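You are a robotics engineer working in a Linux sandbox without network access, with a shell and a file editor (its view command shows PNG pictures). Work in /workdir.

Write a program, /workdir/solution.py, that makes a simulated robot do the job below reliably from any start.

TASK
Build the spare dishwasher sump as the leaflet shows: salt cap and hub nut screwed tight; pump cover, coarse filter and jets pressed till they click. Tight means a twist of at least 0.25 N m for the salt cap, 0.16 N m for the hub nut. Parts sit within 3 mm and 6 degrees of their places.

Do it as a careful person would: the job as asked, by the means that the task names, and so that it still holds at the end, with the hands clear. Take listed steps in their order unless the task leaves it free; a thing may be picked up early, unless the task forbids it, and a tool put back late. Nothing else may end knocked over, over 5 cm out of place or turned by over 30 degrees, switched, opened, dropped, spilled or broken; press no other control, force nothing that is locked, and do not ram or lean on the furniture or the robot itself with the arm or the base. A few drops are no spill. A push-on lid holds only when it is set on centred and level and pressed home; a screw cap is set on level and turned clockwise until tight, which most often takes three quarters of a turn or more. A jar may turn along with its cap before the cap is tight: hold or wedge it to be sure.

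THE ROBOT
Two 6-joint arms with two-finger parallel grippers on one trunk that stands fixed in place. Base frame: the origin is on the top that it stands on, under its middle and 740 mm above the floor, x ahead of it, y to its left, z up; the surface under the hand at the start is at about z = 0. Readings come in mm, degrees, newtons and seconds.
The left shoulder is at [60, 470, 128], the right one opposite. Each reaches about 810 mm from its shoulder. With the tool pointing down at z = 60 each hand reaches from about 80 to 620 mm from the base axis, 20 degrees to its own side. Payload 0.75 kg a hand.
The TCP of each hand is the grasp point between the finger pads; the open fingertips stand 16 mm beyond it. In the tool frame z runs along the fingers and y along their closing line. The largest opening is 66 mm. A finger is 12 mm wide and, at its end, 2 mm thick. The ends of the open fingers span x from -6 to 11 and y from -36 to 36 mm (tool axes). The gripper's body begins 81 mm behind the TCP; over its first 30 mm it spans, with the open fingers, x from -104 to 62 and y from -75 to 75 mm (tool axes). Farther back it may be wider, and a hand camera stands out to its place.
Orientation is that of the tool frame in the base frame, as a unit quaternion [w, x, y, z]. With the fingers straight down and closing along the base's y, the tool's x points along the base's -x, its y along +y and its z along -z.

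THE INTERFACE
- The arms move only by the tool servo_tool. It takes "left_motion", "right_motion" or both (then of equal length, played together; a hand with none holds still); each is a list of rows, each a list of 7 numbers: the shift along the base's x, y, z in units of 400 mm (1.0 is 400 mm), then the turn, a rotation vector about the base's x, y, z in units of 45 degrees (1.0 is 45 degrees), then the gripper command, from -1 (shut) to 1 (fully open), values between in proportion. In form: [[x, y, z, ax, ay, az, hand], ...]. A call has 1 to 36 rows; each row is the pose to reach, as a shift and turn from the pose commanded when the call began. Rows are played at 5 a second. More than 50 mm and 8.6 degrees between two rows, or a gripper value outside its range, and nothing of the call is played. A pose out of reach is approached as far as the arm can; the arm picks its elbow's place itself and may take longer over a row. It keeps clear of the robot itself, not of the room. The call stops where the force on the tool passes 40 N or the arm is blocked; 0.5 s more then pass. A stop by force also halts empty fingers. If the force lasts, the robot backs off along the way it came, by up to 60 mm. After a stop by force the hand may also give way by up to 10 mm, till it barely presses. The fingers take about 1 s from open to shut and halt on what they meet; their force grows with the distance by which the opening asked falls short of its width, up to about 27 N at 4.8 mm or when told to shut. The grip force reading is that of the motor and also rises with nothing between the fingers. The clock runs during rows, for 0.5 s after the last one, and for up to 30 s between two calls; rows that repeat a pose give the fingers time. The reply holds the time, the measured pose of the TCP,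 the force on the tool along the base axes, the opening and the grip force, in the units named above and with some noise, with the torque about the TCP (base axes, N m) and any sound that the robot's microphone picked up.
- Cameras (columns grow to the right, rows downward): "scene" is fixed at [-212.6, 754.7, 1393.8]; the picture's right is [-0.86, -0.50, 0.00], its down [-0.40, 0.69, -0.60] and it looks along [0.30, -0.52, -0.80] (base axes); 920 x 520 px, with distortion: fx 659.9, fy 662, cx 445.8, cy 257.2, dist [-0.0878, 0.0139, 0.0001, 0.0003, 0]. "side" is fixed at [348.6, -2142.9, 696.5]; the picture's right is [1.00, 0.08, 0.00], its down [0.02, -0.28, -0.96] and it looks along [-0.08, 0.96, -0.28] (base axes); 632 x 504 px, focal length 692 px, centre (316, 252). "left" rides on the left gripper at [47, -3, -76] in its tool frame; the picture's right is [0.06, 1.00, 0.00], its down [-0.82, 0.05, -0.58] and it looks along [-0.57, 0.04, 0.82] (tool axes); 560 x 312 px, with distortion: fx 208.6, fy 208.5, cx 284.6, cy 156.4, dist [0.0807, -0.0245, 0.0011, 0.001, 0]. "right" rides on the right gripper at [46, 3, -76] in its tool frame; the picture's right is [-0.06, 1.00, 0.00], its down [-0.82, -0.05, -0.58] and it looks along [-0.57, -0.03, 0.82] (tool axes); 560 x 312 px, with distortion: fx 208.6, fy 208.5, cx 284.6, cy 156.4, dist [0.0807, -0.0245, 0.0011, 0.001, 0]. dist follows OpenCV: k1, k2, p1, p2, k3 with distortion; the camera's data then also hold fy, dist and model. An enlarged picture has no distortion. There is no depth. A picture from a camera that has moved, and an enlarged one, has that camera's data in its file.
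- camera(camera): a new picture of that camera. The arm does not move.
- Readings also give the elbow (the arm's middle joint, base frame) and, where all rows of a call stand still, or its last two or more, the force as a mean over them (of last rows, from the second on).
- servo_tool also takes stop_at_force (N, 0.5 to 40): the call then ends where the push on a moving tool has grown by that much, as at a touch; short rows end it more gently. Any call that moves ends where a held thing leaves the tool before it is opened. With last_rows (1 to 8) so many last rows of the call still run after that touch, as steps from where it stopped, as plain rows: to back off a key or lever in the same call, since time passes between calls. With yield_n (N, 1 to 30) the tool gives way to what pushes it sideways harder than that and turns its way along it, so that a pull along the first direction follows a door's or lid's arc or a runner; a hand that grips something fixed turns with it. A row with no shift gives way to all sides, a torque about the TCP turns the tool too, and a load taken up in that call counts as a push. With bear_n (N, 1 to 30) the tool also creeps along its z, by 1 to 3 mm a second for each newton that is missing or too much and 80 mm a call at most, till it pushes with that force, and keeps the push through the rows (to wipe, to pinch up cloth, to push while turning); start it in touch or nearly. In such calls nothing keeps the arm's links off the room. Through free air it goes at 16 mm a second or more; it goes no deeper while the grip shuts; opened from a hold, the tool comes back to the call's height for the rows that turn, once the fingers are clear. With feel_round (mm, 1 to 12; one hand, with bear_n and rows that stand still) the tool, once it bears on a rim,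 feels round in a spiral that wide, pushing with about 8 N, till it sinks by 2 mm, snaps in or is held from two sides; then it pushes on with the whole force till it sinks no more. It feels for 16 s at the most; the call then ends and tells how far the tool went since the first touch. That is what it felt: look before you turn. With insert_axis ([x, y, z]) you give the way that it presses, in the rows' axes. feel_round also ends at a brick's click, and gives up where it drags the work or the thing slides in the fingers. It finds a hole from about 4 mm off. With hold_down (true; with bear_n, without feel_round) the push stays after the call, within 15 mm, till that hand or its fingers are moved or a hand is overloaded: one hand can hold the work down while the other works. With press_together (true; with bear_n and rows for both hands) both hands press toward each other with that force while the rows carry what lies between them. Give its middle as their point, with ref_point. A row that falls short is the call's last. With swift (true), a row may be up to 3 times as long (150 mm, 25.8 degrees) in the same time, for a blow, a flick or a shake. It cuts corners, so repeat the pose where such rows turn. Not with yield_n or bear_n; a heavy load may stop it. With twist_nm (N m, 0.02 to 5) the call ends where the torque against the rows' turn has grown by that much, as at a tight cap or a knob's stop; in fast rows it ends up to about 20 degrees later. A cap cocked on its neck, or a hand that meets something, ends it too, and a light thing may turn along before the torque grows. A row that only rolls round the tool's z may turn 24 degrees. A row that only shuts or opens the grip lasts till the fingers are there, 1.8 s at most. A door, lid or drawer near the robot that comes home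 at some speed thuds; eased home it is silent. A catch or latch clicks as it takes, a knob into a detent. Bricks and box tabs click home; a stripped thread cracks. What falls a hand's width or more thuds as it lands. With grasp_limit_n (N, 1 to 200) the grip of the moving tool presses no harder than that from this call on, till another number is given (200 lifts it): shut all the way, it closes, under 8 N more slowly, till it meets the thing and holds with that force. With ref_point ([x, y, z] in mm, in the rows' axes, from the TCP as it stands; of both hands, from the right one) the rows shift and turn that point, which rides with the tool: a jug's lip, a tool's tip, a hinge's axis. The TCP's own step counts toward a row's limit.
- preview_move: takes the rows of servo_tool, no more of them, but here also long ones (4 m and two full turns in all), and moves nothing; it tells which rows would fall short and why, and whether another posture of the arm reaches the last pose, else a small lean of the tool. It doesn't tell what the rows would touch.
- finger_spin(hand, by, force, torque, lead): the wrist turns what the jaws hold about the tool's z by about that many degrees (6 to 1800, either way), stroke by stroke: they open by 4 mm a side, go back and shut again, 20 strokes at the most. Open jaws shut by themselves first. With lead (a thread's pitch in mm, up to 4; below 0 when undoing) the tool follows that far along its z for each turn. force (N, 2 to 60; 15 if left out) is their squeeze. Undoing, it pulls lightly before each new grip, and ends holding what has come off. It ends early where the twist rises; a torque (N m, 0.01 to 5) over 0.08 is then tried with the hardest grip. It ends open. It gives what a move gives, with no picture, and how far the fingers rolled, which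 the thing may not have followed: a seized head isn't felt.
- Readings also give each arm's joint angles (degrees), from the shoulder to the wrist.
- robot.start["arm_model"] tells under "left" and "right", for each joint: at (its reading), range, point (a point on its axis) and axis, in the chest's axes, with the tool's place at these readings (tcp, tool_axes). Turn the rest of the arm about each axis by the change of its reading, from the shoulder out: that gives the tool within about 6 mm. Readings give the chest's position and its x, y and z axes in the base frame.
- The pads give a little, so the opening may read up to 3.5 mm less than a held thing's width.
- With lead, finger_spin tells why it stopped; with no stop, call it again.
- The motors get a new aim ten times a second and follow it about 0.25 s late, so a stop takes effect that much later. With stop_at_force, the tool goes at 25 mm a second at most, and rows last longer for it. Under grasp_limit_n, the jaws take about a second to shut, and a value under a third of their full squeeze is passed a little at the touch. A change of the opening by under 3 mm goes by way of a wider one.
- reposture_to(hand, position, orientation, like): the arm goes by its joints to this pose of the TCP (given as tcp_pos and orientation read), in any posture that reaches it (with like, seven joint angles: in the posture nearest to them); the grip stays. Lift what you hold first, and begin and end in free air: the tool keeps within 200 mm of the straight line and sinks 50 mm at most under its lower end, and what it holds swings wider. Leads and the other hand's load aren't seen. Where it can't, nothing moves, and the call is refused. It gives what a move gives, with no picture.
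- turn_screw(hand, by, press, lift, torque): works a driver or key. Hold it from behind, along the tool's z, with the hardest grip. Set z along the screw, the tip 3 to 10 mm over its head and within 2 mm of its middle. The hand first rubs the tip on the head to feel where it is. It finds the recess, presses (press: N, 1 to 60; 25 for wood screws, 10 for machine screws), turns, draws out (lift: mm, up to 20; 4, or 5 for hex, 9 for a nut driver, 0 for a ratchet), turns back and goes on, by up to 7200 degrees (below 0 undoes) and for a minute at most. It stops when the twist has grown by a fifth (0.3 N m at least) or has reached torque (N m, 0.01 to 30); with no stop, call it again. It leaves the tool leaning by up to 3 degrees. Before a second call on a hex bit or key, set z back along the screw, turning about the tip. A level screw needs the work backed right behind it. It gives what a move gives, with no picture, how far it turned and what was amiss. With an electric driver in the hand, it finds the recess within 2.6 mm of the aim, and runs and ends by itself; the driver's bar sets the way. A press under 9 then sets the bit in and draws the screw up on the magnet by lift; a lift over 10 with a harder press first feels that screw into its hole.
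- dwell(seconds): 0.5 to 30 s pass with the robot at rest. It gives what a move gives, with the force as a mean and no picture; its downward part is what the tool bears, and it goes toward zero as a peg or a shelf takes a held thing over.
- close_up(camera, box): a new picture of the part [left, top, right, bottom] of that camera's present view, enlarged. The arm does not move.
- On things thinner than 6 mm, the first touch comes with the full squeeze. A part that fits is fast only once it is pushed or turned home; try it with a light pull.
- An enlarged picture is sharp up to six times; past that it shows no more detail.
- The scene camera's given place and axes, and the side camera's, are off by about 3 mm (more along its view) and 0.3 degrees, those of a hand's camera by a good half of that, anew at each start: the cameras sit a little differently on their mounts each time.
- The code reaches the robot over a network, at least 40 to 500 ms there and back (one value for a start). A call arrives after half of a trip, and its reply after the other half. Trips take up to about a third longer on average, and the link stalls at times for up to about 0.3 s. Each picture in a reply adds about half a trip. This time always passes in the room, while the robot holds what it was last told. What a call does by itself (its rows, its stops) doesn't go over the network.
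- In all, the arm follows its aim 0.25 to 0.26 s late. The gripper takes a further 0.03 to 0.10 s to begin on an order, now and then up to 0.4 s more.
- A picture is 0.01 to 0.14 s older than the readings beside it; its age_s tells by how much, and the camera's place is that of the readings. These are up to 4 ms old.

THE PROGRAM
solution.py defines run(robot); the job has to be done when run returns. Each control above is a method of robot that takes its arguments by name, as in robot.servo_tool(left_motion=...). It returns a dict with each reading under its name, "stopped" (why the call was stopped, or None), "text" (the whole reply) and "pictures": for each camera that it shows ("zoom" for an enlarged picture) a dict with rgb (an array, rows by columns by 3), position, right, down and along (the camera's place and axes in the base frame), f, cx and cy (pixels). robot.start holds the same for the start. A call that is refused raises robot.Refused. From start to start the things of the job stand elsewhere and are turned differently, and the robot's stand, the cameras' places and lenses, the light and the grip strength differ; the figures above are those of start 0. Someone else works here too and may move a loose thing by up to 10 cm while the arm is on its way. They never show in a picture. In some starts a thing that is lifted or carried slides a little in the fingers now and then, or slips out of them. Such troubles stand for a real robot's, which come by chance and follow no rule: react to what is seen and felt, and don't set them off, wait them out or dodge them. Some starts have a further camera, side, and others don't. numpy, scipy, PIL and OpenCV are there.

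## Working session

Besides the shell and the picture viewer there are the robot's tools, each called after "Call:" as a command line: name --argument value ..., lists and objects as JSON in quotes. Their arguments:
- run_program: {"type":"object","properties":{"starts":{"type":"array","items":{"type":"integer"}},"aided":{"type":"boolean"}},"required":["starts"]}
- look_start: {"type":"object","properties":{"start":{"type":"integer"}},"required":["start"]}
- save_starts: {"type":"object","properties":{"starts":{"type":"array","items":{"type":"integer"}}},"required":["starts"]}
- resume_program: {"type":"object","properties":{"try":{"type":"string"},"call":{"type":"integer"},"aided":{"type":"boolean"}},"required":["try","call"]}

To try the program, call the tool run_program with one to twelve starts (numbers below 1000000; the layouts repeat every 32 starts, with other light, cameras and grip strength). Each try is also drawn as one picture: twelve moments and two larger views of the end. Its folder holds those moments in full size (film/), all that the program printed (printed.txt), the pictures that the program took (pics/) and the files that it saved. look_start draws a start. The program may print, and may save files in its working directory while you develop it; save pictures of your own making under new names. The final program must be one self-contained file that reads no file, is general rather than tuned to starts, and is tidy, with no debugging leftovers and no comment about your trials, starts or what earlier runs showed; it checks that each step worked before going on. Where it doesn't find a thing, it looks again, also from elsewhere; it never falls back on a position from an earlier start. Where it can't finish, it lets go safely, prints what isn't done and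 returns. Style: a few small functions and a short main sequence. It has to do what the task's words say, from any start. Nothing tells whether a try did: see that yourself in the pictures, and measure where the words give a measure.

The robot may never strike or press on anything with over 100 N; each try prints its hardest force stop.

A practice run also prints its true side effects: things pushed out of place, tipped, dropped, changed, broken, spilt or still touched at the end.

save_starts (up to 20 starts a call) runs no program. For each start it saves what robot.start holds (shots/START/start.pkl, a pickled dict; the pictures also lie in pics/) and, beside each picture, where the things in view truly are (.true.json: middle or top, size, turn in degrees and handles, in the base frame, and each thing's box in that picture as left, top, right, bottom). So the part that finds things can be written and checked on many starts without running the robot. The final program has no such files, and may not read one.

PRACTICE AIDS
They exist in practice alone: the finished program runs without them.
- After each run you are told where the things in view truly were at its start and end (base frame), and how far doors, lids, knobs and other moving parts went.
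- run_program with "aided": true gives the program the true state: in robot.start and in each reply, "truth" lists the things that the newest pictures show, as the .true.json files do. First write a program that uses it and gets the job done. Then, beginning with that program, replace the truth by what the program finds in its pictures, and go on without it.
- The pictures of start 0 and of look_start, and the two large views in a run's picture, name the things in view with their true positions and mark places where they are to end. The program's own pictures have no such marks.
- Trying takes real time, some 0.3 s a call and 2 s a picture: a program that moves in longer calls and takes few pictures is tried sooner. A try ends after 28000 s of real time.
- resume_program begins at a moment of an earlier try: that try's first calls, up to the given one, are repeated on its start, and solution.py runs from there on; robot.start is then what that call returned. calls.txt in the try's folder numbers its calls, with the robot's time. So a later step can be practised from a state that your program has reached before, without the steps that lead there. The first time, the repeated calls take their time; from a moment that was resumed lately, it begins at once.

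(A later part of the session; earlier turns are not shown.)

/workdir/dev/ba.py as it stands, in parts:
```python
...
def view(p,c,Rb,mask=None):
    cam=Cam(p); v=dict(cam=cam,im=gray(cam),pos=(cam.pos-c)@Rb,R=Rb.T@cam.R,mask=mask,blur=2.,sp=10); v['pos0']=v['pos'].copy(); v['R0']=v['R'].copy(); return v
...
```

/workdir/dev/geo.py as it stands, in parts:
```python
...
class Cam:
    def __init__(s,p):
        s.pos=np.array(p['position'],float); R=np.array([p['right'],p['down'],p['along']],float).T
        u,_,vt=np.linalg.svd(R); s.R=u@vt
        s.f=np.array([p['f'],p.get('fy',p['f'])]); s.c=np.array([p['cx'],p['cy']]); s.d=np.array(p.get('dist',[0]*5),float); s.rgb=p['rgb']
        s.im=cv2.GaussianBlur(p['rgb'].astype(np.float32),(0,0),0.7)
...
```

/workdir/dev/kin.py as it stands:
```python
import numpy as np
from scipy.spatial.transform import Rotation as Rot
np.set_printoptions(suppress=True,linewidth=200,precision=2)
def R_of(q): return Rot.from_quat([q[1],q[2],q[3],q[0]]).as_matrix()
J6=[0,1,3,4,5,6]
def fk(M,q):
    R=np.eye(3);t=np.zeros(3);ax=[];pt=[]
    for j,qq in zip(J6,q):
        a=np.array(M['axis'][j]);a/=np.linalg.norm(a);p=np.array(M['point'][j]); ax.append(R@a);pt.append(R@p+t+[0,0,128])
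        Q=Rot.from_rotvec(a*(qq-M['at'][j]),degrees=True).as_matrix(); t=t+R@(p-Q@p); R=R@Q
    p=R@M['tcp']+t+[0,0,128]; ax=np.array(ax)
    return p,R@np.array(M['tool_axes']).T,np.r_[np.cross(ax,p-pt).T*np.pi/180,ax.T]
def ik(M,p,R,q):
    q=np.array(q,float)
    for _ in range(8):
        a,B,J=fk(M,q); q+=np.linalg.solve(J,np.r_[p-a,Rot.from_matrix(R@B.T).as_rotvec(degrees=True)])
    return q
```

View /workdir/tmp/a.png

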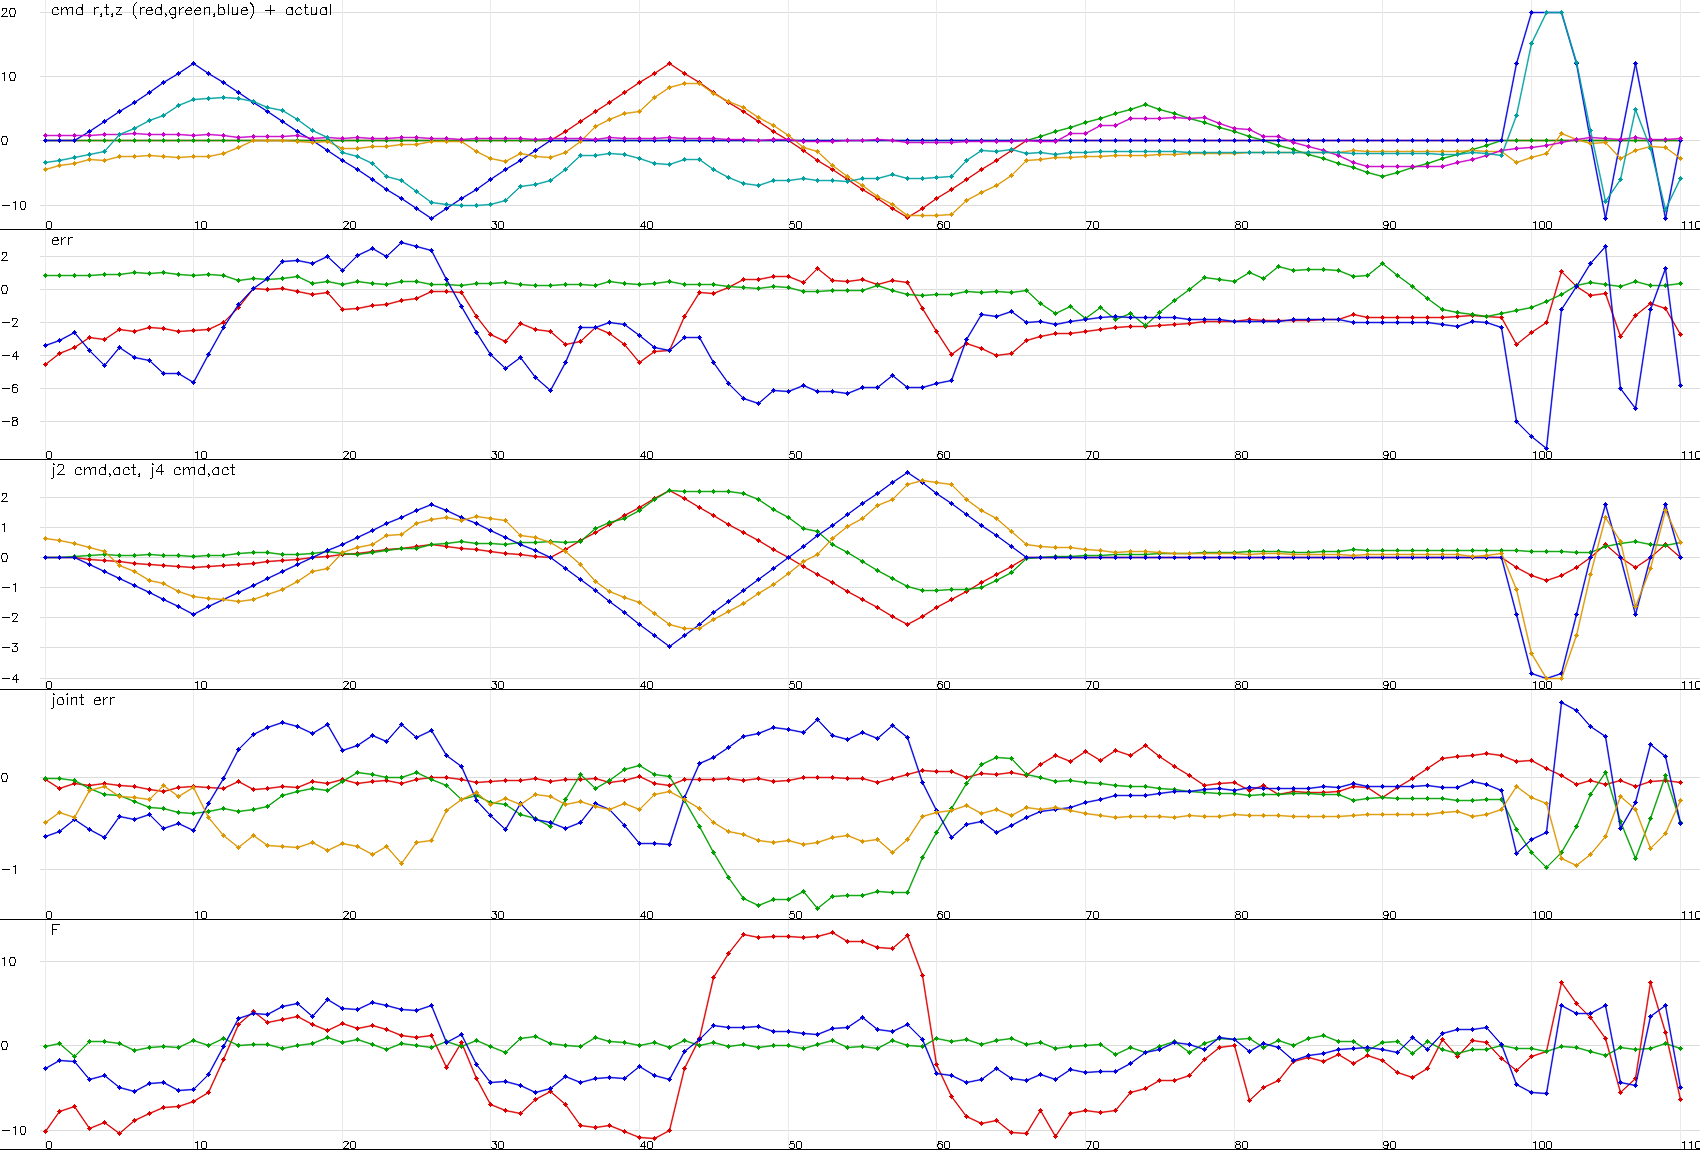

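```bash
mkdir -p /workdir/src; cd /workdir; cat > src/a_vision.py <<'E'
"""Builds the spare dishwasher sump as its leaflet shows. Lengths are in mm, angles in degrees."""
import itertools

import cv2
import numpy as np
from numpy.linalg import inv, norm
from scipy.spatial import ConvexHull
from scipy.spatial.transform import Rotation


class Trouble(Exception):
    """A step that could not be done."""


# ---------------------------------------------------------------- poses and shapes

def pose(x=0, y=0, z=0, rx=0, ry=0, rz=0):
    """The 4 x 4 pose of a shift and a rotation vector."""
    matrix = np.eye(4)
    matrix[:3, :3] = cv2.Rodrigues(np.radians([rx, ry, rz]))[0]
    matrix[:3, 3] = x, y, z
    return matrix


def between(a, b):
    """The shift and the rotation vector that take pose a to pose b."""
    return np.r_[b[:3, 3] - a[:3, 3], Rotation.from_matrix(b[:3, :3] @ a[:3, :3].T).as_rotvec(degrees=True)]


def carry(poses, points):
    """The points as moved by one pose, or by each of several."""
    return points @ np.swapaxes(poses[..., :3, :3], -1, -2) + poses[..., None, :3, 3]


def line(start, end, sign=0, count=12):
    """Edge samples as rows of point, direction and sign (1: darker to the left, -1: lighter, 0: either)."""
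    start, end = np.array(start, float), np.array(end, float)
    points = np.linspace(start, end, 2 * count + 1)[1::2]
    return np.c_[points, np.tile((end - start) / norm(end - start), (count, 1)), np.full(count, sign)]


def circle(x, y, z, radius, sign=0):
    count = int(16 + 1.5 * radius)
    way = np.exp(2j * np.pi * np.arange(count) / count)
    return np.c_[x + radius * way.real, y + radius * way.imag, np.full(count, z),
                 -way.imag, way.real, np.zeros(count), np.full(count, sign)]


def border(corners, z, sign=0, count=12):
    return np.vstack([line((*a, z), (*b, z), sign, count) for a, b in zip(corners, corners[1:] + corners[:1])])


def rectangle(x0, x1, y0, y1):
    return [(x1, y0), (x1, y1), (x0, y1), (x0, y0)]


def prism(corners, z0, z1):
    return [(x, y, z) for x, y in corners for z in (z0, z1)]


class Shape:
    """Upright rings (bore, radius, bottom, top, x, y) and convex blocks, with further edges to look for."""

    def __init__(self, *rings, blocks=(), edges=None):
        self.rings = [(*ring, 0, 0)[:6] for ring in rings]
        self.blocks = [np.unique(ConvexHull(block).equations.round(5), axis=0) for block in blocks]
        self.edges = edges
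        corners = [p for block in blocks for p in block]
        corners += [(x + s * r, y + s * r, z) for _, r, *zs, x, y in self.rings for s in (-1, 1) for z in zs]
        self.low, self.high = np.min(corners, 0), np.max(corners, 0)

    def gap(self, points):
        """About how far the points lie outside the shape (negative: inside)."""
        gaps = [(points @ planes[:, :3].T + planes[:, 3]).max(-1) for planes in self.blocks]
        for bore, radius, bottom, top, x, y in self.rings:
            out, z = np.hypot(points[..., 0] - x, points[..., 1] - y), points[..., 2]
            gaps.append(np.max([(bore or -radius) - out, out - radius, bottom - z, z - top], 0))
        return np.min(gaps, 0)

    def hides(self, points, eye, margin):
        """Which of the points lie behind the shape, seen from the eye."""
        way = (eye - points) / norm(eye - points, axis=1)[:, None]
        ends = (np.array([self.low - 2, self.high + 2])[:, None] - points) / (way + 1e-9)
        enter = np.maximum(ends.min(0).max(1), 0)
        leave = np.minimum(ends.max(0).min(1), norm(eye - points, axis=1))
        hit = leave > enter
        along = enter[hit, None] + (leave - enter)[hit, None] * np.linspace(0.05, 1, 50) ** 2
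        hit[hit] = (self.gap(points[hit, None] + along[..., None] * way[hit, None]) < margin).any(1)
        return hit

    def outline(self, eye):
        """The edge samples that can be seen from the eye."""
        rows = [self.edges(eye)] if self.edges else []
        for bore, radius, bottom, top, x, y in self.rings:
            rows += [circle(x, y, z, r) for r in (bore, radius) if r for z in (bottom, top)]
            sight = complex(eye[0] - x, eye[1] - y)
            for side in (1, -1) if abs(sight) > radius and top - bottom > 4 else ():
                rim = complex(x, y) + radius * np.exp(1j * (np.angle(sight) + side * np.arccos(radius / abs(sight))))
                rows.append(line((rim.real, rim.imag, bottom), (rim.real, rim.imag, top), 0, int(top - bottom) // 3))
        rows = np.vstack(rows)
        return rows[~self.hides(rows[:, :3], eye, -0.05)]


# ---------------------------------------------------------------- pictures

class View:
    """One picture with its camera. Pixels are complex numbers: column + 1j * row."""

    def __init__(self, picture):
        self.pose = np.eye(4)
        self.pose[:3] = np.c_[picture["right"], picture["down"], picture["along"], picture["position"]]
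        self.focal = picture["f"], picture.get("fy", picture["f"])
        self.centre = complex(picture["cx"] - 0.5, picture["cy"] - 0.5)
        self.lens = picture.get("dist", np.zeros(5))
        self.rgb = cv2.GaussianBlur(picture["rgb"].astype(np.float32), (0, 0), 0.7)

    def project(self, points):
        """The pixels of points that are given in the camera's frame."""
        k1, k2, p1, p2 = self.lens[:4]
        x, y = np.moveaxis(points[..., :2] / np.maximum(points[..., 2:], 1e-3), -1, 0)
        r = np.minimum(x * x + y * y, 3)
        gain = 1 + k1 * r + k2 * r * r + 2 * p1 * y + 2 * p2 * x
        return self.focal[0] * (x * gain + p2 * r) + 1j * self.focal[1] * (y * gain + p1 * r) + self.centre

    def shows(self, pixels):
        height, width = self.rgb.shape[:2]
        return (abs(pixels.real - width / 2) < width / 2 - 4) & (abs(pixels.imag - height / 2) < height / 2 - 4)

    def read(self, image, pixels):
        rows, columns = (np.clip(np.rint(p), 0, n - 1).astype(int) for p, n in zip((pixels.imag, pixels.real), image.shape))
        return image[rows, columns]

    def trace(self, outline, poses):
        """The pixels of edge samples, and the unit normals there."""
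        pixels = self.project(carry(poses, outline[:, :3]))
        step = self.project(carry(poses, outline[:, :3] + 0.1 * outline[:, 3:6])) - pixels
        return pixels, 1j * step / (abs(step) + 1e-12)

    def scorer(self, blur):
        """A function that rates, from -1 to 1, how well the picture's edges run along an outline at given poses."""
        dy, dx = np.gradient(cv2.GaussianBlur(self.rgb, (0, 0), blur), axis=(0, 1))
        slope, stripe, faint = (dx + 1j * dy).mean(2), ((dx + 1j * dy) ** 2).mean(2), 3 / blur
        slope, stripe = slope / (abs(slope) + faint), stripe / (abs(stripe) + faint ** 2)

        def score(outline, poses):
            pixels, normals = self.trace(outline, poses)
            sign = outline[:, 6]
            match = np.where(sign, sign * self.read(slope, pixels) / (normals + 1e-9),
                             self.read(stripe, pixels) * normals.conj() ** 2)
            return (match.real * self.shows(pixels)).mean(-1)
        return score

    def edges_near(self, pixels, normals, signs, reach):
        """How far along each normal the clearest edge lies, and whether there is one."""
        steps = np.arange(-np.ceil(reach) - 1, np.ceil(reach) + 1.1, 0.5)
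        probes = (pixels[:, None] + normals[:, None] * steps).astype(np.complex64)
        colours = cv2.remap(self.rgb, probes.real.copy(), probes.imag.copy(), cv2.INTER_LINEAR, None, cv2.BORDER_REPLICATE)
        change, steps = colours[:, 2:] - colours[:, :-2], steps[1:-1]
        strength = np.where(signs[:, None], signs[:, None] * change.mean(2), norm(change, axis=2) / 3 ** 0.5)
        best = np.clip((strength * np.exp(-(steps / reach) ** 2)).argmax(1), 1, len(steps) - 2)
        before, peak, after = (strength[np.arange(len(best)), best + k] for k in (-1, 0, 1))
        offset = steps[best] + 0.25 * np.clip((before - after) / (before - 2 * peak + after - 1e-9), -2, 2)
        return offset, np.clip(peak / 4 - 0.4, 0, 1) * (peak >= np.maximum(before, after) - 0.3) * self.shows(pixels)


def fit(view, outline_at, place, size):
    """Fits a shape to a picture.

    place(z) is the shape's pose in the camera's frame, where the unknowns z are normal with unit spread;
    outline_at(z) gives its visible edges. Returns z, the root of its covariance, and how well it fits (up to 1).
    """
    random = np.random.default_rng(0)
    z, outline = np.zeros(size), outline_at(np.zeros(size))
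    scale = view.focal[0] / norm(place(z)[:3, 3])
    blur, slack = np.clip(0.7 * scale, 1.5, 5), max(1.5, 0.4 * scale)
    if len(outline) < 12:
        return z, np.eye(size), 0
    score = view.scorer(blur)
    tries = np.vstack([z, random.normal(size=(500, size)) * random.uniform(0.2, 1.4, (500, 1))])
    for width in 0.4, 0.25, 0.15, 0.1, 0.06, 0:
        scores = score(outline, np.array([place(t) for t in tries])) - 0.002 * (tries ** 2).sum(1)
        best = tries[np.argsort(-scores)[:12]]
        tries = np.vstack([best, best.repeat(15, 0) + width * random.normal(size=(180, size))])
    z = best[0]
    for reach in np.array([3.5, 2.5, 1.5, 1, 1]) * slack:
        outline = outline_at(z)
        if len(outline) < 12:
            return z, np.eye(size), 0
        pixels, normals = view.trace(outline, place(z))
        offset, found = view.edges_near(pixels, normals, outline[:, 6], reach)
        moved = view.project(carry(np.array([place(t) for t in z + 1e-3 * np.eye(size)]), outline[:, :3]))
        slopes = ((moved - pixels) * normals.conj()).real / 1e-3
        step = np.zeros(size)
        for _ in range(5):
            weight = found / (1 + ((offset - step @ slopes) / (0.4 * reach)) ** 2) / (0.5 * slack) ** 2
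            spread = inv(np.eye(size) + (slopes * weight) @ slopes.T)
            step = spread @ ((slopes * weight) @ offset - z)
        z = z + step
    return z, np.linalg.cholesky(spread), view.scorer(0.6 * slack)(outline, place(z))
E
python - <<'E'
import pickle,numpy as np
S,L=pickle.load(open('/workdir/runs/008_start12/log.pkl','rb'))
print(L[0].keys(), len(L))
import sys; sys.path.insert(0,'/workdir/dev')
from kin import *
for l in L:
    side=l.get('side'); r=l['r']; print(side, r[side+'_tcp_pos'], r[side+'_joint angles'])
G=pickle.load(open('/workdir/runs/006_start12/geo.pkl','rb')); print(type(G), [type(g) for g in G], len(G))
E
```

```text
dict_keys(['side', 'cp', 'cR', 'r']) 32
right [333.9, -481.3, 257.5] [-2.4, -15.4, 0.0, 100.8, 0.0, 95.4, -2.4]
right [297.7, -202.7, 237.4] [48.5, 0.1, 0.0, 88.1, -0.2, 92.5, 48.4]
right [328.3, -91.2, 227.4] [54.9, 22.6, 0.0, 58.8, -0.5, 99.3, 54.6]
right [329.8, -89.2, 198.0] [54.9, 22.5, 0.0, 64.5, -0.5, 93.8, 54.7]
right [329.7, -89.4, 227.2] [54.9, 23.2, 0.0, 57.9, -0.5, 99.7, 54.7]
right [348.8, -88.8, 227.1] [53.1, 26.3, 0.0, 52.9, -0.5, 101.6, 53.1]
right [331.5, -86.3, 219.0] [54.9, 24.7, 0.0, 57.0, -0.5, 100.1, 54.6]
right [329.9, -70.0, 226.1] [56.2, 27.4, 0.0, 51.2, -0.5, 102.1, 55.9]
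right [331.1, -86.5, 218.7] [55.0, 24.6, 0.0, 57.3, -0.5, 99.9, 54.9]
right [330.2, -88.1, 218.7] [54.9, 23.8, 0.0, 58.5, -0.4, 99.2, 9.9]
right [330.7, -87.7, 218.7] [54.6, 23.8, 0.0, 58.6, 0.2, 98.9, -35.3]
right [331.5, -150.1, 192.9] [49.6, 12.8, 0.0, 80.0, 0.3, 88.6, -40.3]
right [299.4, -170.7, 114.8] [51.2, 8.5, 0.0, 101.2, 0.2, 71.1, -8.9]
right [298.9, -171.1, 82.2] [51.3, 10.1, 0.0, 105.9, 0.2, 63.6, -8.9]
right [296.7, -173.6, 109.0] [51.3, 8.5, 0.0, 102.5, 0.2, 70.2, -8.9]
right [198.6, -104.0, 119.0] [69.6, 9.4, 0.0, 99.2, -0.6, 71.6, 49.5]
right [180.2, -249.2, 139.1] [61.7, -17.6, 0.0, 125.7, -0.3, 71.9, 11.9]
right [295.0, -303.4, 99.3] [35.1, -7.2, 0.0, 123.8, 0.4, 63.9, -35.2]
right [299.5, -300.8, 63.4] [35.0, -3.1, 0.0, 127.1, 0.4, 55.6, -35.4]
right [395.8, -351.2, 97.2] [19.2, 4.8, 0.0, 109.8, 0.6, 65.7, -70.7]
right [301.0, -400.8, 199.0] [15.5, -20.2, 0.0, 116.2, 0.7, 84.1, -54.8]
right [248.9, -203.0, 197.6] [55.1, -5.3, 0.0, 101.9, -0.7, 84.1, 74.8]
right [300.1, -347.9, 273.7] [27.3, -15.7, 0.0, 97.9, -0.5, 99.0, 27.2]
left [327.8, 299.3, 258.5] [32.7, -7.5, 0.0, 92.7, -0.2, 95.2, 32.5]
left [298.8, 153.0, 228.8] [53.0, 7.5, 0.0, 80.5, -0.1, 92.4, -6.6]
left [299.1, 1.2, 197.3] [63.0, 39.7, 0.0, 35.6, 0.0, 105.1, 2.8]
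left [329.8, 0.1, 131.6] [60.1, 40.9, 0.0, 46.2, 0.0, 92.7, 0.1]
left [329.8, 0.7, 155.3] [60.1, 42.1, 0.0, 39.4, 0.0, 98.7, 0.1]
left [330.8, 0.6, 157.0] [60.3, 43.0, 0.0, 37.3, -0.7, 100.2, 60.0]
left [202.7, 100.2, 144.5] [69.1, 9.4, 0.0, 94.1, -0.4, 77.4, 29.3]
left [399.1, 151.4, 147.3] [42.9, 22.2, 0.0, 74.8, 0.6, 83.3, -47.0]
left [332.6, 296.8, 257.8] [32.0, -6.7, 0.0, 92.0, 0.6, 94.8, -28.2]
<class 'tuple'> [<class 'list'>, <class 'list'>] 2
```

```bash
cd /workdir; cat > src/b_models.py <<'E'


# ---------------------------------------------------------------- what the parts look like

def deck_edges(eye):
    """The base's dark rim, its two wells and its label."""
    outer = border(rectangle(-85, 85, -145, 145), 42, 1, 24)
    foot, top = (border(rectangle(-79, 79, -139, 139), z, -1, 24) for z in (40, 42))
    far = [np.cross(rows[:, 3:6], eye - rows[:, :3])[:, 2] > 0 for rows in (outer, foot)]
    return np.vstack([outer[far[0]], foot[far[1]], top[~far[1]], circle(*PUMP, 40, 21.5, 1),
                      circle(*FILTER, 40, 26.8, 1), border(rectangle(44, 70, 45, 105), 40, -1, 6)])


def fingers(gap):
    return Shape(blocks=[[(x * half, side * (gap / 2 + y), z) for z, half, thick in ((16, 5, 2), (-50, 31, 26), (-81, 31, 26))
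                          for x in (-1, 1) for y in (0, thick)] for side in (-1, 1)])


PUMP, FILTER, NECK = (-46, -75), (-20, 85), (44, -95)
PEGS = -120, 120, -85, -50, 50, 85
BLADE = [(11, -135), (17, 0), (11, 135), (-11, 135), (-17, 0), (-11, -135)]
SHAPES = {
    "base": Shape((0, 15, 40, 81.5), (0, 7, 40, 118), (0, 5, 40, 132), (18, 22, 40, 61.5, *NECK),
                  blocks=[prism(rectangle(-85, 85, -145, 145), 0, 40)], edges=deck_edges),
    "pump impeller": Shape((3.5, 18, 0, 2), (3.5, 7.5, 0, 28)),
    "pump cover": Shape((0, 20.5, 0, 8), (0, 25, 8, 11), (0, 11, 11, 27)),
    "fine filter": Shape((22, 26, 0, 50)),
    "flat sieve": Shape((27, 52, 0, 1.5), (27, 30, 0, 16)),
    "coarse filter": Shape((0, 21.5, 0, 46), (16, 26, 46, 49), (16, 20, 49, 64)),
    "salt seal": Shape((23, 28, 0, 8)),
    "salt cap": Shape((0, 28, 0, 18.5), (0, 26.5, 0, 20)),
    "thrust ring": Shape((8, 16, 0, 9)),
    "spray arm": Shape((8, 22, 0, 17), *[(0, 4, 14, 24, 0, y) for y in PEGS], blocks=[prism(BLADE, 0, 14)],
                       edges=lambda eye: np.vstack([border(BLADE, z) for z in (0, 14)])),
    "hub washer": Shape((7.5, 14, 0, 8)),
    "hub nut": Shape((0, 16, 0, 18), (0, 14, 0, 20)),
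    "jet": Shape((1.7, 8, 0, 16)),
}
E
cat > src/c_arm.py <<'E'


# ---------------------------------------------------------------- the arms

class Linkage:
    """The kinematics of one arm."""

    def __init__(self, start, side):
        model, chest, rest = start["arm_model"][side], pose(*start["chest position"]), np.eye(4)
        self.used = [i for i, axis in enumerate(model["axis"]) if any(axis)]
        self.zero, self.limits, axes, points = (np.array(model[key])[self.used] for key in ("at", "range", "axis", "point"))
        self.axes, self.points = axes / norm(axes, axis=1)[:, None], carry(chest, points)
        rest[:3] = np.c_[Rotation.from_matrix(np.transpose(model["tool_axes"])).as_matrix(), model["tcp"]]
        self.rest = chest @ rest

    def frames(self, joints):
        frames = [np.eye(4)]
        for turn, point in zip(self.axes * (joints - self.zero)[:, None], self.points):
            step = pose(0, 0, 0, *turn)
            step[:3, 3] = point - step[:3, :3] @ point
            frames.append(frames[-1] @ step)
        return frames[1:]

    def tool(self, joints):
        return self.frames(joints)[-1] @ self.rest

    def jacobian(self, joints):
        frames = np.array(self.frames(joints))
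        axes = np.einsum("nij,nj->ni", frames[:, :3, :3], self.axes)
        levers = (frames[-1] @ self.rest)[:3, 3] - carry(frames, self.points[:, None])[:, 0]
        return np.c_[np.radians(np.cross(axes, levers)), axes].T

    def solve(self, target, joints):
        """The joint angles near the given ones that put the tool at the target, or None."""
        for _ in range(30):
            miss = between(self.tool(joints), target)
            if norm(miss) < 0.002:
                return (joints + 180) % 360 - 180
            step = np.linalg.solve(self.jacobian(joints), miss)
            joints = joints + step / max(1, abs(step[:5]).max() / 20)
        return None
E
cat > dev/lib.py <<'E'
import sys,glob,pickle,json,time
sys.path.insert(0,'/workdir/dev')
for f in sorted(glob.glob('/workdir/src/[a-y]_*.py')): exec(compile(open(f).read(),f,'exec'))
np.set_printoptions(suppress=True,linewidth=200,precision=2)
def reading_pose(r,side):
    T=pose(*r[side+'_tcp_pos']); T[:3,:3]=Rotation.from_quat(np.roll(r[side+'_orientation'],-1)).as_matrix(); return T
def truth(s): return json.load(open(f'/workdir/shots/{s%32}/pics/000_scene.true.json'))['things']
def base_truth(s):
    t=truth(s)[0]; return pose(*t['centre'][:2],0,0,0,t['yaw']+90)@pose(1,0,0)
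def overlay(view,items,k=2,crop=None):
    im=cv2.resize(np.clip(view.rgb[...,::-1],0,255).astype(np.uint8),None,fx=k,fy=k,interpolation=cv2.INTER_CUBIC)
    for o,T in items:
        for p in (view.trace(o,T)[0]+.5+.5j)*k:
            if abs(p)<1e4: cv2.circle(im,(int(p.real*16),int(p.imag*16)),14,(255,0,255),-1,cv2.LINE_AA,4)
    return im
def sheet(ims,fn,cols=3):
    h,w=max(i.shape[0] for i in ims),max(i.shape[1] for i in ims)
    ims=[cv2.copyMakeBorder(i,0,h-i.shape[0],0,w-i.shape[1],0) for i in ims]; ims+=[ims[0]*0]*(-len(ims)%cols)
    cv2.imwrite(fn,np.vstack([np.hstack(ims[i:i+cols]) for i in range(0,len(ims),cols)]))
E
cat > tmp/c1.py <<'E'
import sys; sys.path.insert(0,'dev')
from lib import *
st=int(sys.argv[1]); S,L=pickle.load(open(f'runs/008_start{st}/log.pkl','rb'))
b=base_truth(st); yaw=np.degrees(np.arctan2(b[1,0],b[0,0]))
mean=np.r_[b[0,3]+4,b[1,3]-5,yaw+.4,np.zeros(24)]; root=np.diag(np.r_[6,6,.6,[1.2,.4,.4,3.5,3.5,3.5,2,2,2,.2,.2,.2]*2])
Q=np.r_[.3,.3,.1,[.03,.03,.03,.06,.06,.06,0,0,0,0,0,0]*2]
ims=[]
for i in eval(sys.argv[2]):
    l=L[i]; side=l['side']; K=Linkage(S,side); mount=inv(reading_pose(S,side))@View(S['pictures'][side]).pose
    v=View(l['r']['pictures'][side]); q=K.solve(v.pose@inv(mount),np.array(l['r'][side+'_joint angles'])[K.used]); o=3 if side=='right' else 15
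    root=np.linalg.cholesky(root@root.T+np.diag(Q**2)); F=fingers(66)
    def place(z):
        x=mean+root@z; return inv(K.tool(q+x[o:o+6])@pose(*x[o+6:o+12])@mount)@pose(x[0],x[1],0,0,0,x[2])
    def outl(z):
        T=place(z); rows=SHAPES['base'].outline(inv(T)[:3,3]); return rows[~F.hides(carry(mount@T,rows[:,:3]),mount[:3,3],4)&v.shows(v.trace(rows,T)[0])]
    t=time.time(); z,r,sc=fit(v,outl,place,27); ims.append(overlay(v,[(outl(z),place(z))],1))
    d=between(inv(place(0*z)),inv(place(z)))
    mean,root=mean+root@z,root@r
    print(i,'%.1fs sc %.2f |z| %.1f'%(time.time()-t,sc,norm(z)),d,mean[:3],mean[o:o+12])
print(b[:2,3],yaw,np.sqrt(np.diag(root@root.T)))
sheet(ims[:12],'tmp/a.png')
E
python tmp/c1.py 12 "[1,2,10,11,15,21,12,13,3,16,17,18,24,25,28,29,26]"
```

```text
1 0.6s sc 0.77 |z| 1.5 [-0.24 -5.09 -2.58  0.44 -2.54  1.27] [356.45 -94.37  -3.6 ] [ 0.19 -0.05  0.08 -1.73 -1.92 -1.1   0.52 -0.51  0.5  -0.02 -0.03 -0.  ]
2 0.6s sc 0.72 |z| 1.9 [-0.4   1.27  1.31 -0.24  0.28 -0.09] [352.85 -94.56  -3.93] [ 0.68 -0.19  0.09 -1.63 -1.43 -0.2   0.13 -0.51  0.5  -0.   -0.01 -0.  ]
10 0.6s sc 0.78 |z| 1.2 [ 0.22  0.76  0.09 -0.12 -0.29 -0.03] [353.41 -94.86  -3.87] [ 0.7  -0.19  0.08 -1.79 -1.58 -0.22  0.2  -1.13  0.56  0.05  0.17 -0.  ]
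11 0.6s sc 0.75 |z| 1.5 [ 0.25 -0.74  0.11  0.12  0.01 -0.01] [353.16 -94.24  -3.91] [ 0.68 -0.16  0.11 -1.72 -1.67 -0.2   0.39 -0.98 -0.04  0.08  0.12 -0.  ]
15 0.6s sc 0.70 |z| 1.1 [-0.43  0.43  0.09  0.05  0.06 -0.07] [353.51 -94.15  -3.84] [ 0.68 -0.11  0.07 -1.68 -1.73 -0.21  0.52 -0.97 -0.22  0.08  0.15 -0.  ]
21 0.6s sc 0.79 |z| 0.5 [ 0.31 -0.08  0.01  0.01  0.02  0.03] [353.33 -94.03  -3.89] [ 0.68 -0.11  0.07 -1.66 -1.74 -0.2   0.48 -0.88 -0.22  0.09  0.16 -0.  ]
12 0.6s sc 0.75 |z| 1.0 [ 0.48 -0.07  0.08 -0.01  0.07  0.  ] [352.99 -94.09  -3.92] [ 0.67 -0.1   0.03 -1.63 -1.66 -0.19  0.55 -0.97 -0.12  0.07  0.16 -0.  ]
13 0.6s sc 0.80 |z| 1.3 [-0.1   0.31  0.   -0.04  0.05  0.06] [352.97 -94.39  -3.95] [ 0.7  -0.11  0.01 -1.62 -1.58 -0.19  0.57 -0.99  0.06  0.05  0.16 -0.  ]
3 0.6s sc 0.71 |z| 1.3 [ 0.35 -0.37 -0.29 -0.04 -0.01 -0.02] [353.32 -94.04  -3.91] [ 0.65 -0.04 -0.02 -1.65 -1.6  -0.26  0.43 -1.01 -0.08  0.06  0.16 -0.  ]
16 0.6s sc 0.75 |z| 1.1 [ 0.06  0.    0.3   0.08 -0.03 -0.01] [353.49 -93.69  -3.94] [ 0.65  0.01 -0.1  -1.63 -1.64 -0.24  0.43 -1.01 -0.22  0.07  0.15 -0.  ]
17 0.5s sc 0.82 |z| 1.5 [-0.23 -0.34  0.1  -0.01  0.12 -0.06] [353.62 -93.46  -3.9 ] [ 0.62  0.07 -0.12 -1.58 -1.58 -0.27  0.47 -1.03 -0.53  0.05  0.13 -0.  ]
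18 0.6s sc 0.86 |z| 0.8 [-0.4  -0.04  0.13 -0.01  0.02 -0.06] [353.77 -93.4   -3.85] [ 0.62  0.07 -0.11 -1.57 -1.58 -0.27  0.46 -1.04 -0.72  0.04  0.13 -0.  ]
24 0.5s sc 0.67 |z| 1.3 [ 2.94  2.46  3.46 -0.89  1.66 -0.81] [352.46 -92.43  -3.64] [-0.78 -0.2  -0.17  1.81  0.82 -1.29 -0.07  0.36 -0.84  0.02  0.    0.  ]
25 0.6s sc 0.71 |z| 2.7 [ 2.34  0.23 -2.11 -0.08  0.12 -0.28] [353.5  -93.06  -3.75] [-1.15  0.16 -0.18  2.03  0.46 -2.   -0.38  0.18 -2.   -0.07  0.03  0.01]
28 0.5s sc 0.84 |z| 0.9 [ 0.43 -0.17  0.05 -0.16 -0.04 -0.01] [353.57 -93.2   -3.73] [-1.19  0.16 -0.22  1.96  0.37 -2.05 -0.18 -0.34 -1.82  0.02  0.13  0.01]
29 0.5s sc 0.73 |z| 1.6 [ 0.15  1.25 -0.17  0.09  0.03 -0.01] [353.02 -93.23  -3.58] [-1.15  0.06  0.07  1.97  0.27 -1.88  0.04 -0.44 -2.42  0.    0.12  0.01]
26 0.6s sc 0.67 |z| 0.9 [-0.12 -0.29  0.17  0.   -0.06  0.07] [352.99 -93.06  -3.63] [-1.14  0.01  0.11  1.94  0.24 -1.85 -0.04 -0.43 -2.28 -0.02  0.14  0.01]
[348.   -94.07] -4.0 [0.84 0.72 0.13 0.13 0.12 0.14 0.16 0.2  0.27 0.22 0.22 0.63 0.05 0.05 0.2  0.1  0.12 0.18 0.13 0.22 0.24 0.42 0.42 1.34 0.12 0.1  0.2 ]
```

View /workdir/tmp/a.png

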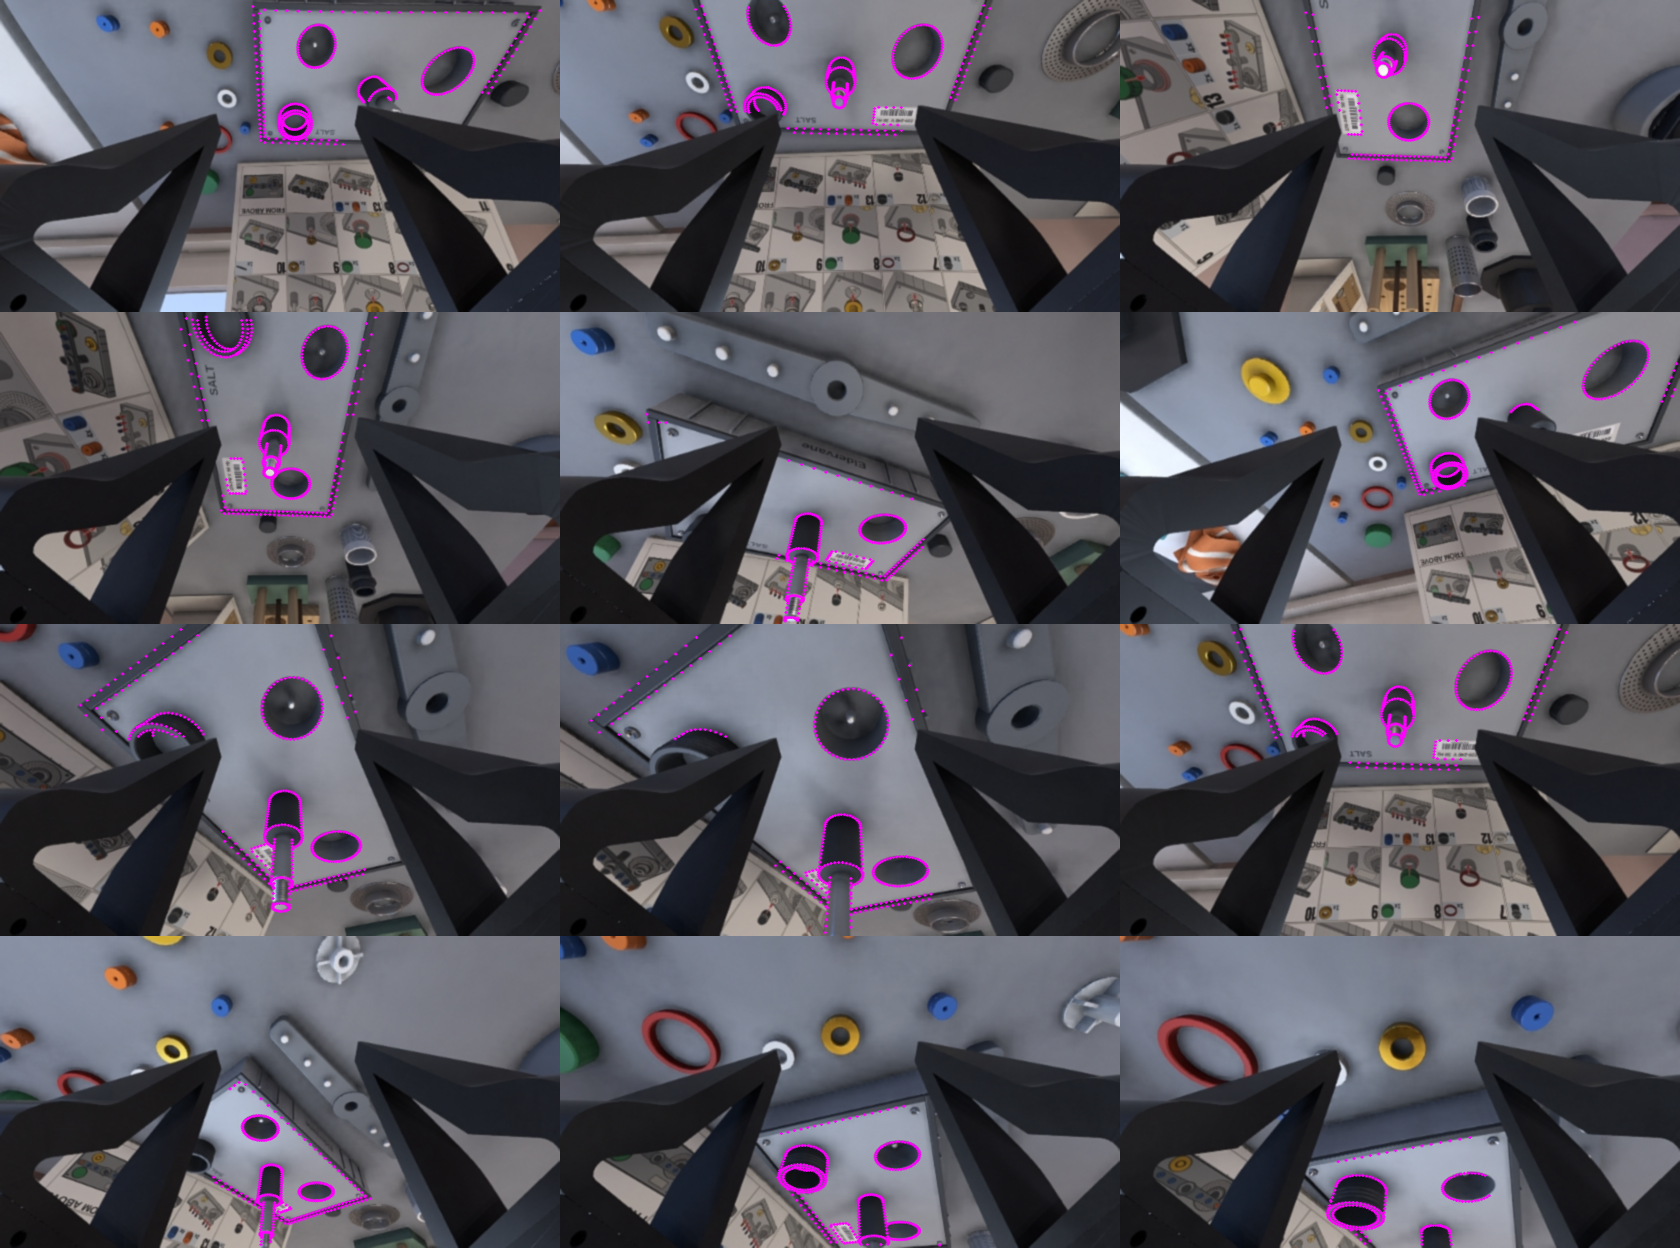

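```bash
cd /workdir; sed -e 's/b\[0,3\]+4,b\[1,3\]-5,yaw+.4/b[0,3],b[1,3],yaw/; s/np.r_\[6,6,.6,/np.r_[.3,.3,.3,/; s/Q=np.r_\[.3,.3,.1,/Q=np.r_[.01,.01,.01,/' tmp/c1.py > tmp/c2.py; python tmp/c2.py 12 "[1,2,10,11,15,21,12,13,3,16,17,18,24,25,28,29,26]" | cut -c1-190; python tmp/c1.py 1 "[1,2,10,11,15,21,12,13,3,16,17,18,24,25,28,29,26]" | cut -c1-190
```

```text
1 0.6s sc 0.77 |z| 1.6 [-3.46  1.61 -1.04  0.18 -2.11  0.83] [348.03 -94.05  -3.96] [ 1.1  -0.25  0.09 -1.56 -1.18  0.2   1.53 -0.95  0.5  -0.03 -0.06  0.  ]
2 0.5s sc 0.72 |z| 0.9 [ 0.37 -0.15 -0.39  0.02 -0.03 -0.04] [348.05 -94.05  -3.85] [ 0.99 -0.16  0.05 -1.59 -1.25  0.02  2.27 -0.99  0.24 -0.07 -0.06 -0.  ]
10 0.5s sc 0.75 |z| 1.3 [-1.3   2.09  0.11 -0.09 -0.11 -0.02] [348.1  -94.    -3.74] [ 1.23 -0.27  0.12 -1.69 -1.25  0.15  0.83 -1.55  0.78 -0.08  0.02  0.  ]
11 0.4s sc 0.75 |z| 2.1 [-0.64 -0.89 -0.03  0.12 -0.11  0.03] [348.16 -93.92  -3.73] [ 1.18 -0.42  0.41 -1.66 -1.48  0.07  0.97 -1.21  0.3   0.02 -0.    0.  ]
15 0.4s sc 0.70 |z| 2.4 [-0.62  0.89 -0.02  0.15  0.03  0.02] [348.22 -93.88  -3.58] [ 1.24 -0.39  0.26 -1.64 -1.47 -0.06  1.34 -1.17  0.82 -0.03  0.01  0.  ]
21 0.4s sc 0.78 |z| 1.8 [ 0.19 -0.33  0.2   0.01  0.02 -0.09] [348.28 -93.8   -3.58] [ 1.22 -0.43  0.2  -1.66 -1.37  0.02  1.19 -1.21  1.19 -0.05  0.05  0.  ]
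12 0.4s sc 0.75 |z| 0.6 [-0.07 -0.13  0.07 -0.03  0.01  0.01] [348.28 -93.8   -3.58] [ 1.22 -0.43  0.24 -1.67 -1.38 -0.    1.21 -1.18  0.97 -0.05  0.06  0.  ]
13 0.4s sc 0.81 |z| 1.5 [-0.28  0.16 -0.07 -0.01  0.02  0.04] [348.28 -93.8   -3.57] [ 1.27 -0.43  0.24 -1.66 -1.37 -0.01  1.2  -1.18  1.02 -0.05  0.07  0.  ]
3 0.4s sc 0.72 |z| 2.7 [ 0.66 -0.29 -0.6  -0.11 -0.03 -0.04] [348.37 -93.7   -3.48] [ 1.21 -0.38  0.32 -1.73 -1.42 -0.11  1.03 -1.2   0.76 -0.05  0.06  0.  ]
16 0.4s sc 0.75 |z| 3.2 [-0.12  0.55  0.45  0.23 -0.08  0.04] [348.5  -93.55  -3.41] [ 1.23 -0.36  0.19 -1.7  -1.49 -0.22  1.11 -1.31  0.73 -0.05  0.01  0.  ]
17 0.4s sc 0.81 |z| 2.0 [-0.01 -0.5   0.06 -0.04  0.04 -0.07] [348.57 -93.46  -3.38] [ 1.15 -0.32  0.17 -1.71 -1.45 -0.24  1.21 -1.3   0.59 -0.05 -0.01  0.  ]
18 0.4s sc 0.87 |z| 1.0 [-0.18 -0.14  0.15 -0.01  0.04 -0.03] [348.59 -93.43  -3.37] [ 1.14 -0.32  0.19 -1.69 -1.43 -0.25  1.21 -1.32  0.36 -0.05 -0.01  0.  ]
24 0.4s sc 0.66 |z| 1.2 [-4.49  1.35  3.29 -0.91  1.67 -0.34] [348.61 -93.46  -3.37] [-0.16 -0.34 -0.07  1.84  0.85 -0.42  1.14 -0.07 -0.29  0.   -0.04  0.  ]
25 0.4s sc 0.71 |z| 4.0 [ 4.6   0.61 -2.19 -0.09  0.17 -0.29] [348.74 -93.47  -3.44] [-1.03 -0.07  0.12  2.16  0.49 -1.57  0.56 -3.02 -1.29 -0.13 -0.08  0.01]
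28 0.4s sc 0.84 |z| 1.8 [-1.65  1.6   0.38 -0.05  0.06  0.03] [348.83 -93.51  -3.47] [-0.81 -0.2   0.17  2.21  0.54 -1.35 -0.03 -0.6  -0.69 -0.13 -0.05  0.01]
29 0.4s sc 0.73 |z| 2.5 [-0.54 -0.54  0.23 -0.03 -0.01 -0.16] [349.04 -93.61  -3.56] [-0.77 -0.14  0.05  2.17  0.62 -1.54 -0.07 -0.79 -0.72 -0.07 -0.07  0.01]
26 0.4s sc 0.67 |z| 2.5 [ 0.52  0.65 -0.04  0.13 -0.07  0.11] [349.18 -93.65  -3.63] [-0.86 -0.09  0.02  2.04  0.6  -1.59  0.28 -0.83 -1.01 -0.07 -0.01  0.02]
[348.   -94.07] -4.0 [0.25 0.26 0.06 0.09 0.1  0.11 0.15 0.18 0.26 0.17 0.17 0.49 0.05 0.04 0.2  0.07 0.1  0.16 0.12 0.17 0.22 0.31 0.32 1.15 0.11 0.08 0.2 ]
1 0.4s sc 0.74 |z| 2.1 [  7.43 -14.23   3.66  -0.69   2.08   1.84] [375.02 -89.61   5.15] [-1.32 -0.11 -0.12  0.82  2.21 -2.86 -0.63 -0.4  -0.71 -0.01  0.03 -0.01]
2 0.4s sc 0.66 |z| 1.0 [-1.63  0.9   0.2  -0.04  0.05 -0.01] [373.26 -88.12   4.8 ] [-0.76 -0.1  -0.14  0.86  2.26 -1.94 -0.81 -0.59 -0.8  -0.    0.04 -0.01]
10 0.4s sc 0.71 |z| 0.9 [ 2.17  0.51 -0.08 -0.06  0.06 -0.05] [372.41 -89.43   4.85] [-0.75 -0.07 -0.14  0.83  2.29 -1.93 -0.07 -1.85 -0.92 -0.04  0.05 -0.01]
11 0.4s sc 0.72 |z| 0.7 [ 0.34 -0.03 -0.04  0.02  0.09 -0.02] [372.04 -89.58   4.83] [-0.75 -0.07 -0.15  0.87  2.35 -1.9   0.04 -1.94 -0.91 -0.07  0.01 -0.01]
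15 0.4s sc 0.70 |z| 0.8 [-0.14 -0.31  0.07 -0.02  0.05 -0.08] [371.77 -89.26   4.82] [-0.7  -0.08 -0.07  0.91  2.29 -1.77 -0.   -1.98 -1.25 -0.05  0.03 -0.01]
21 0.4s sc 0.75 |z| 1.0 [-0.06 -0.27  0.36  0.06  0.    0.02] [372.12 -88.87   4.81] [-0.71 -0.03 -0.14  0.92  2.27 -1.8  -0.09 -2.06 -1.52 -0.06  0.05 -0.01]
12 0.4s sc 0.75 |z| 1.9 [ 0.71 -0.12  0.08 -0.1   0.15  0.13] [371.72 -89.06   4.7 ] [-0.68  0.01 -0.19  0.9   2.42 -1.78 -0.07 -2.18 -1.47 -0.11  0.07 -0.01]
13 0.4s sc 0.79 |z| 1.7 [-0.01 -0.13  0.47 -0.02  0.05  0.  ] [371.64 -89.06   4.68] [-0.68 -0.   -0.16  0.92  2.45 -1.78 -0.08 -2.18 -1.95 -0.13  0.08 -0.01]
3 0.4s sc 0.67 |z| 1.6 [ 0.67  0.52 -0.46  0.02 -0.02 -0.01] [371.75 -89.09   4.73] [-0.72  0.12 -0.04  0.91  2.18 -1.85 -0.15 -2.09 -3.1  -0.12  0.08 -0.01]
16 0.4s sc 0.76 |z| 0.6 [-0.22 -0.07  0.1  -0.    0.   -0.02] [371.94 -88.87   4.74] [-0.72  0.14 -0.05  0.92  2.17 -1.84 -0.15 -2.06 -3.25 -0.11  0.08 -0.01]
17 0.4s sc 0.85 |z| 1.6 [-0.37  0.21 -0.02  0.03  0.11  0.  ] [372.02 -89.14   4.76] [-0.71  0.14 -0.01  0.96  2.22 -1.87 -0.13 -2.12 -3.41 -0.14  0.05 -0.01]
18 0.3s sc 0.87 |z| 0.6 [ 0.09 -0.1  -0.05 -0.02  0.05  0.03] [371.99 -89.13   4.73] [-0.71  0.16 -0.01  0.96  2.25 -1.88 -0.12 -2.12 -3.41 -0.14  0.05 -0.01]
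24 0.4s sc 0.67 |z| 2.1 [ 0.7   5.4   2.85 -0.65  3.12 -5.51] [372.04 -89.29   4.74] [-0.65 -0.19 -0.05  2.86  1.55 -5.98  0.65  0.39 -0.3   0.02 -0.02  0.02]
25 0.4s sc 0.67 |z| 2.8 [ 0.49 -0.09 -2.69 -0.15  0.11 -0.16] [372.88 -89.99   4.68] [-0.72  0.23 -0.1   3.02  1.06 -6.26  1.67  0.79 -1.32  0.01  0.01  0.02]
28 0.4s sc 0.70 |z| 1.3 [ 1.67  0.76 -0.13 -0.02  0.05 -0.  ] [373.59 -90.97   4.65] [-0.86  0.22 -0.14  3.05  1.09 -6.42  0.38  0.18 -0.91  0.    0.05  0.02]
29 0.4s sc 0.77 |z| 1.7 [-0.02  1.41 -0.2  -0.02 -0.03  0.02] [373.31 -91.32   4.76] [-0.81  0.13  0.2   3.03  0.84 -6.25  0.62  0.15 -1.83  0.03  0.02  0.02]
26 0.4s sc 0.71 |z| 1.0 [-0.   -0.47  0.07 -0.03 -0.04  0.04] [373.13 -90.99   4.74] [-0.79  0.07  0.24  3.02  0.81 -6.21  0.49  0.26 -1.58  0.01  0.03  0.02]
[377.   -87.91] 5.0 [0.84 0.74 0.13 0.14 0.13 0.15 0.16 0.2  0.27 0.23 0.23 0.69 0.05 0.05 0.2  0.1  0.12 0.18 0.12 0.22 0.24 0.43 0.4  1.36 0.12 0.1  0.2 ]
```

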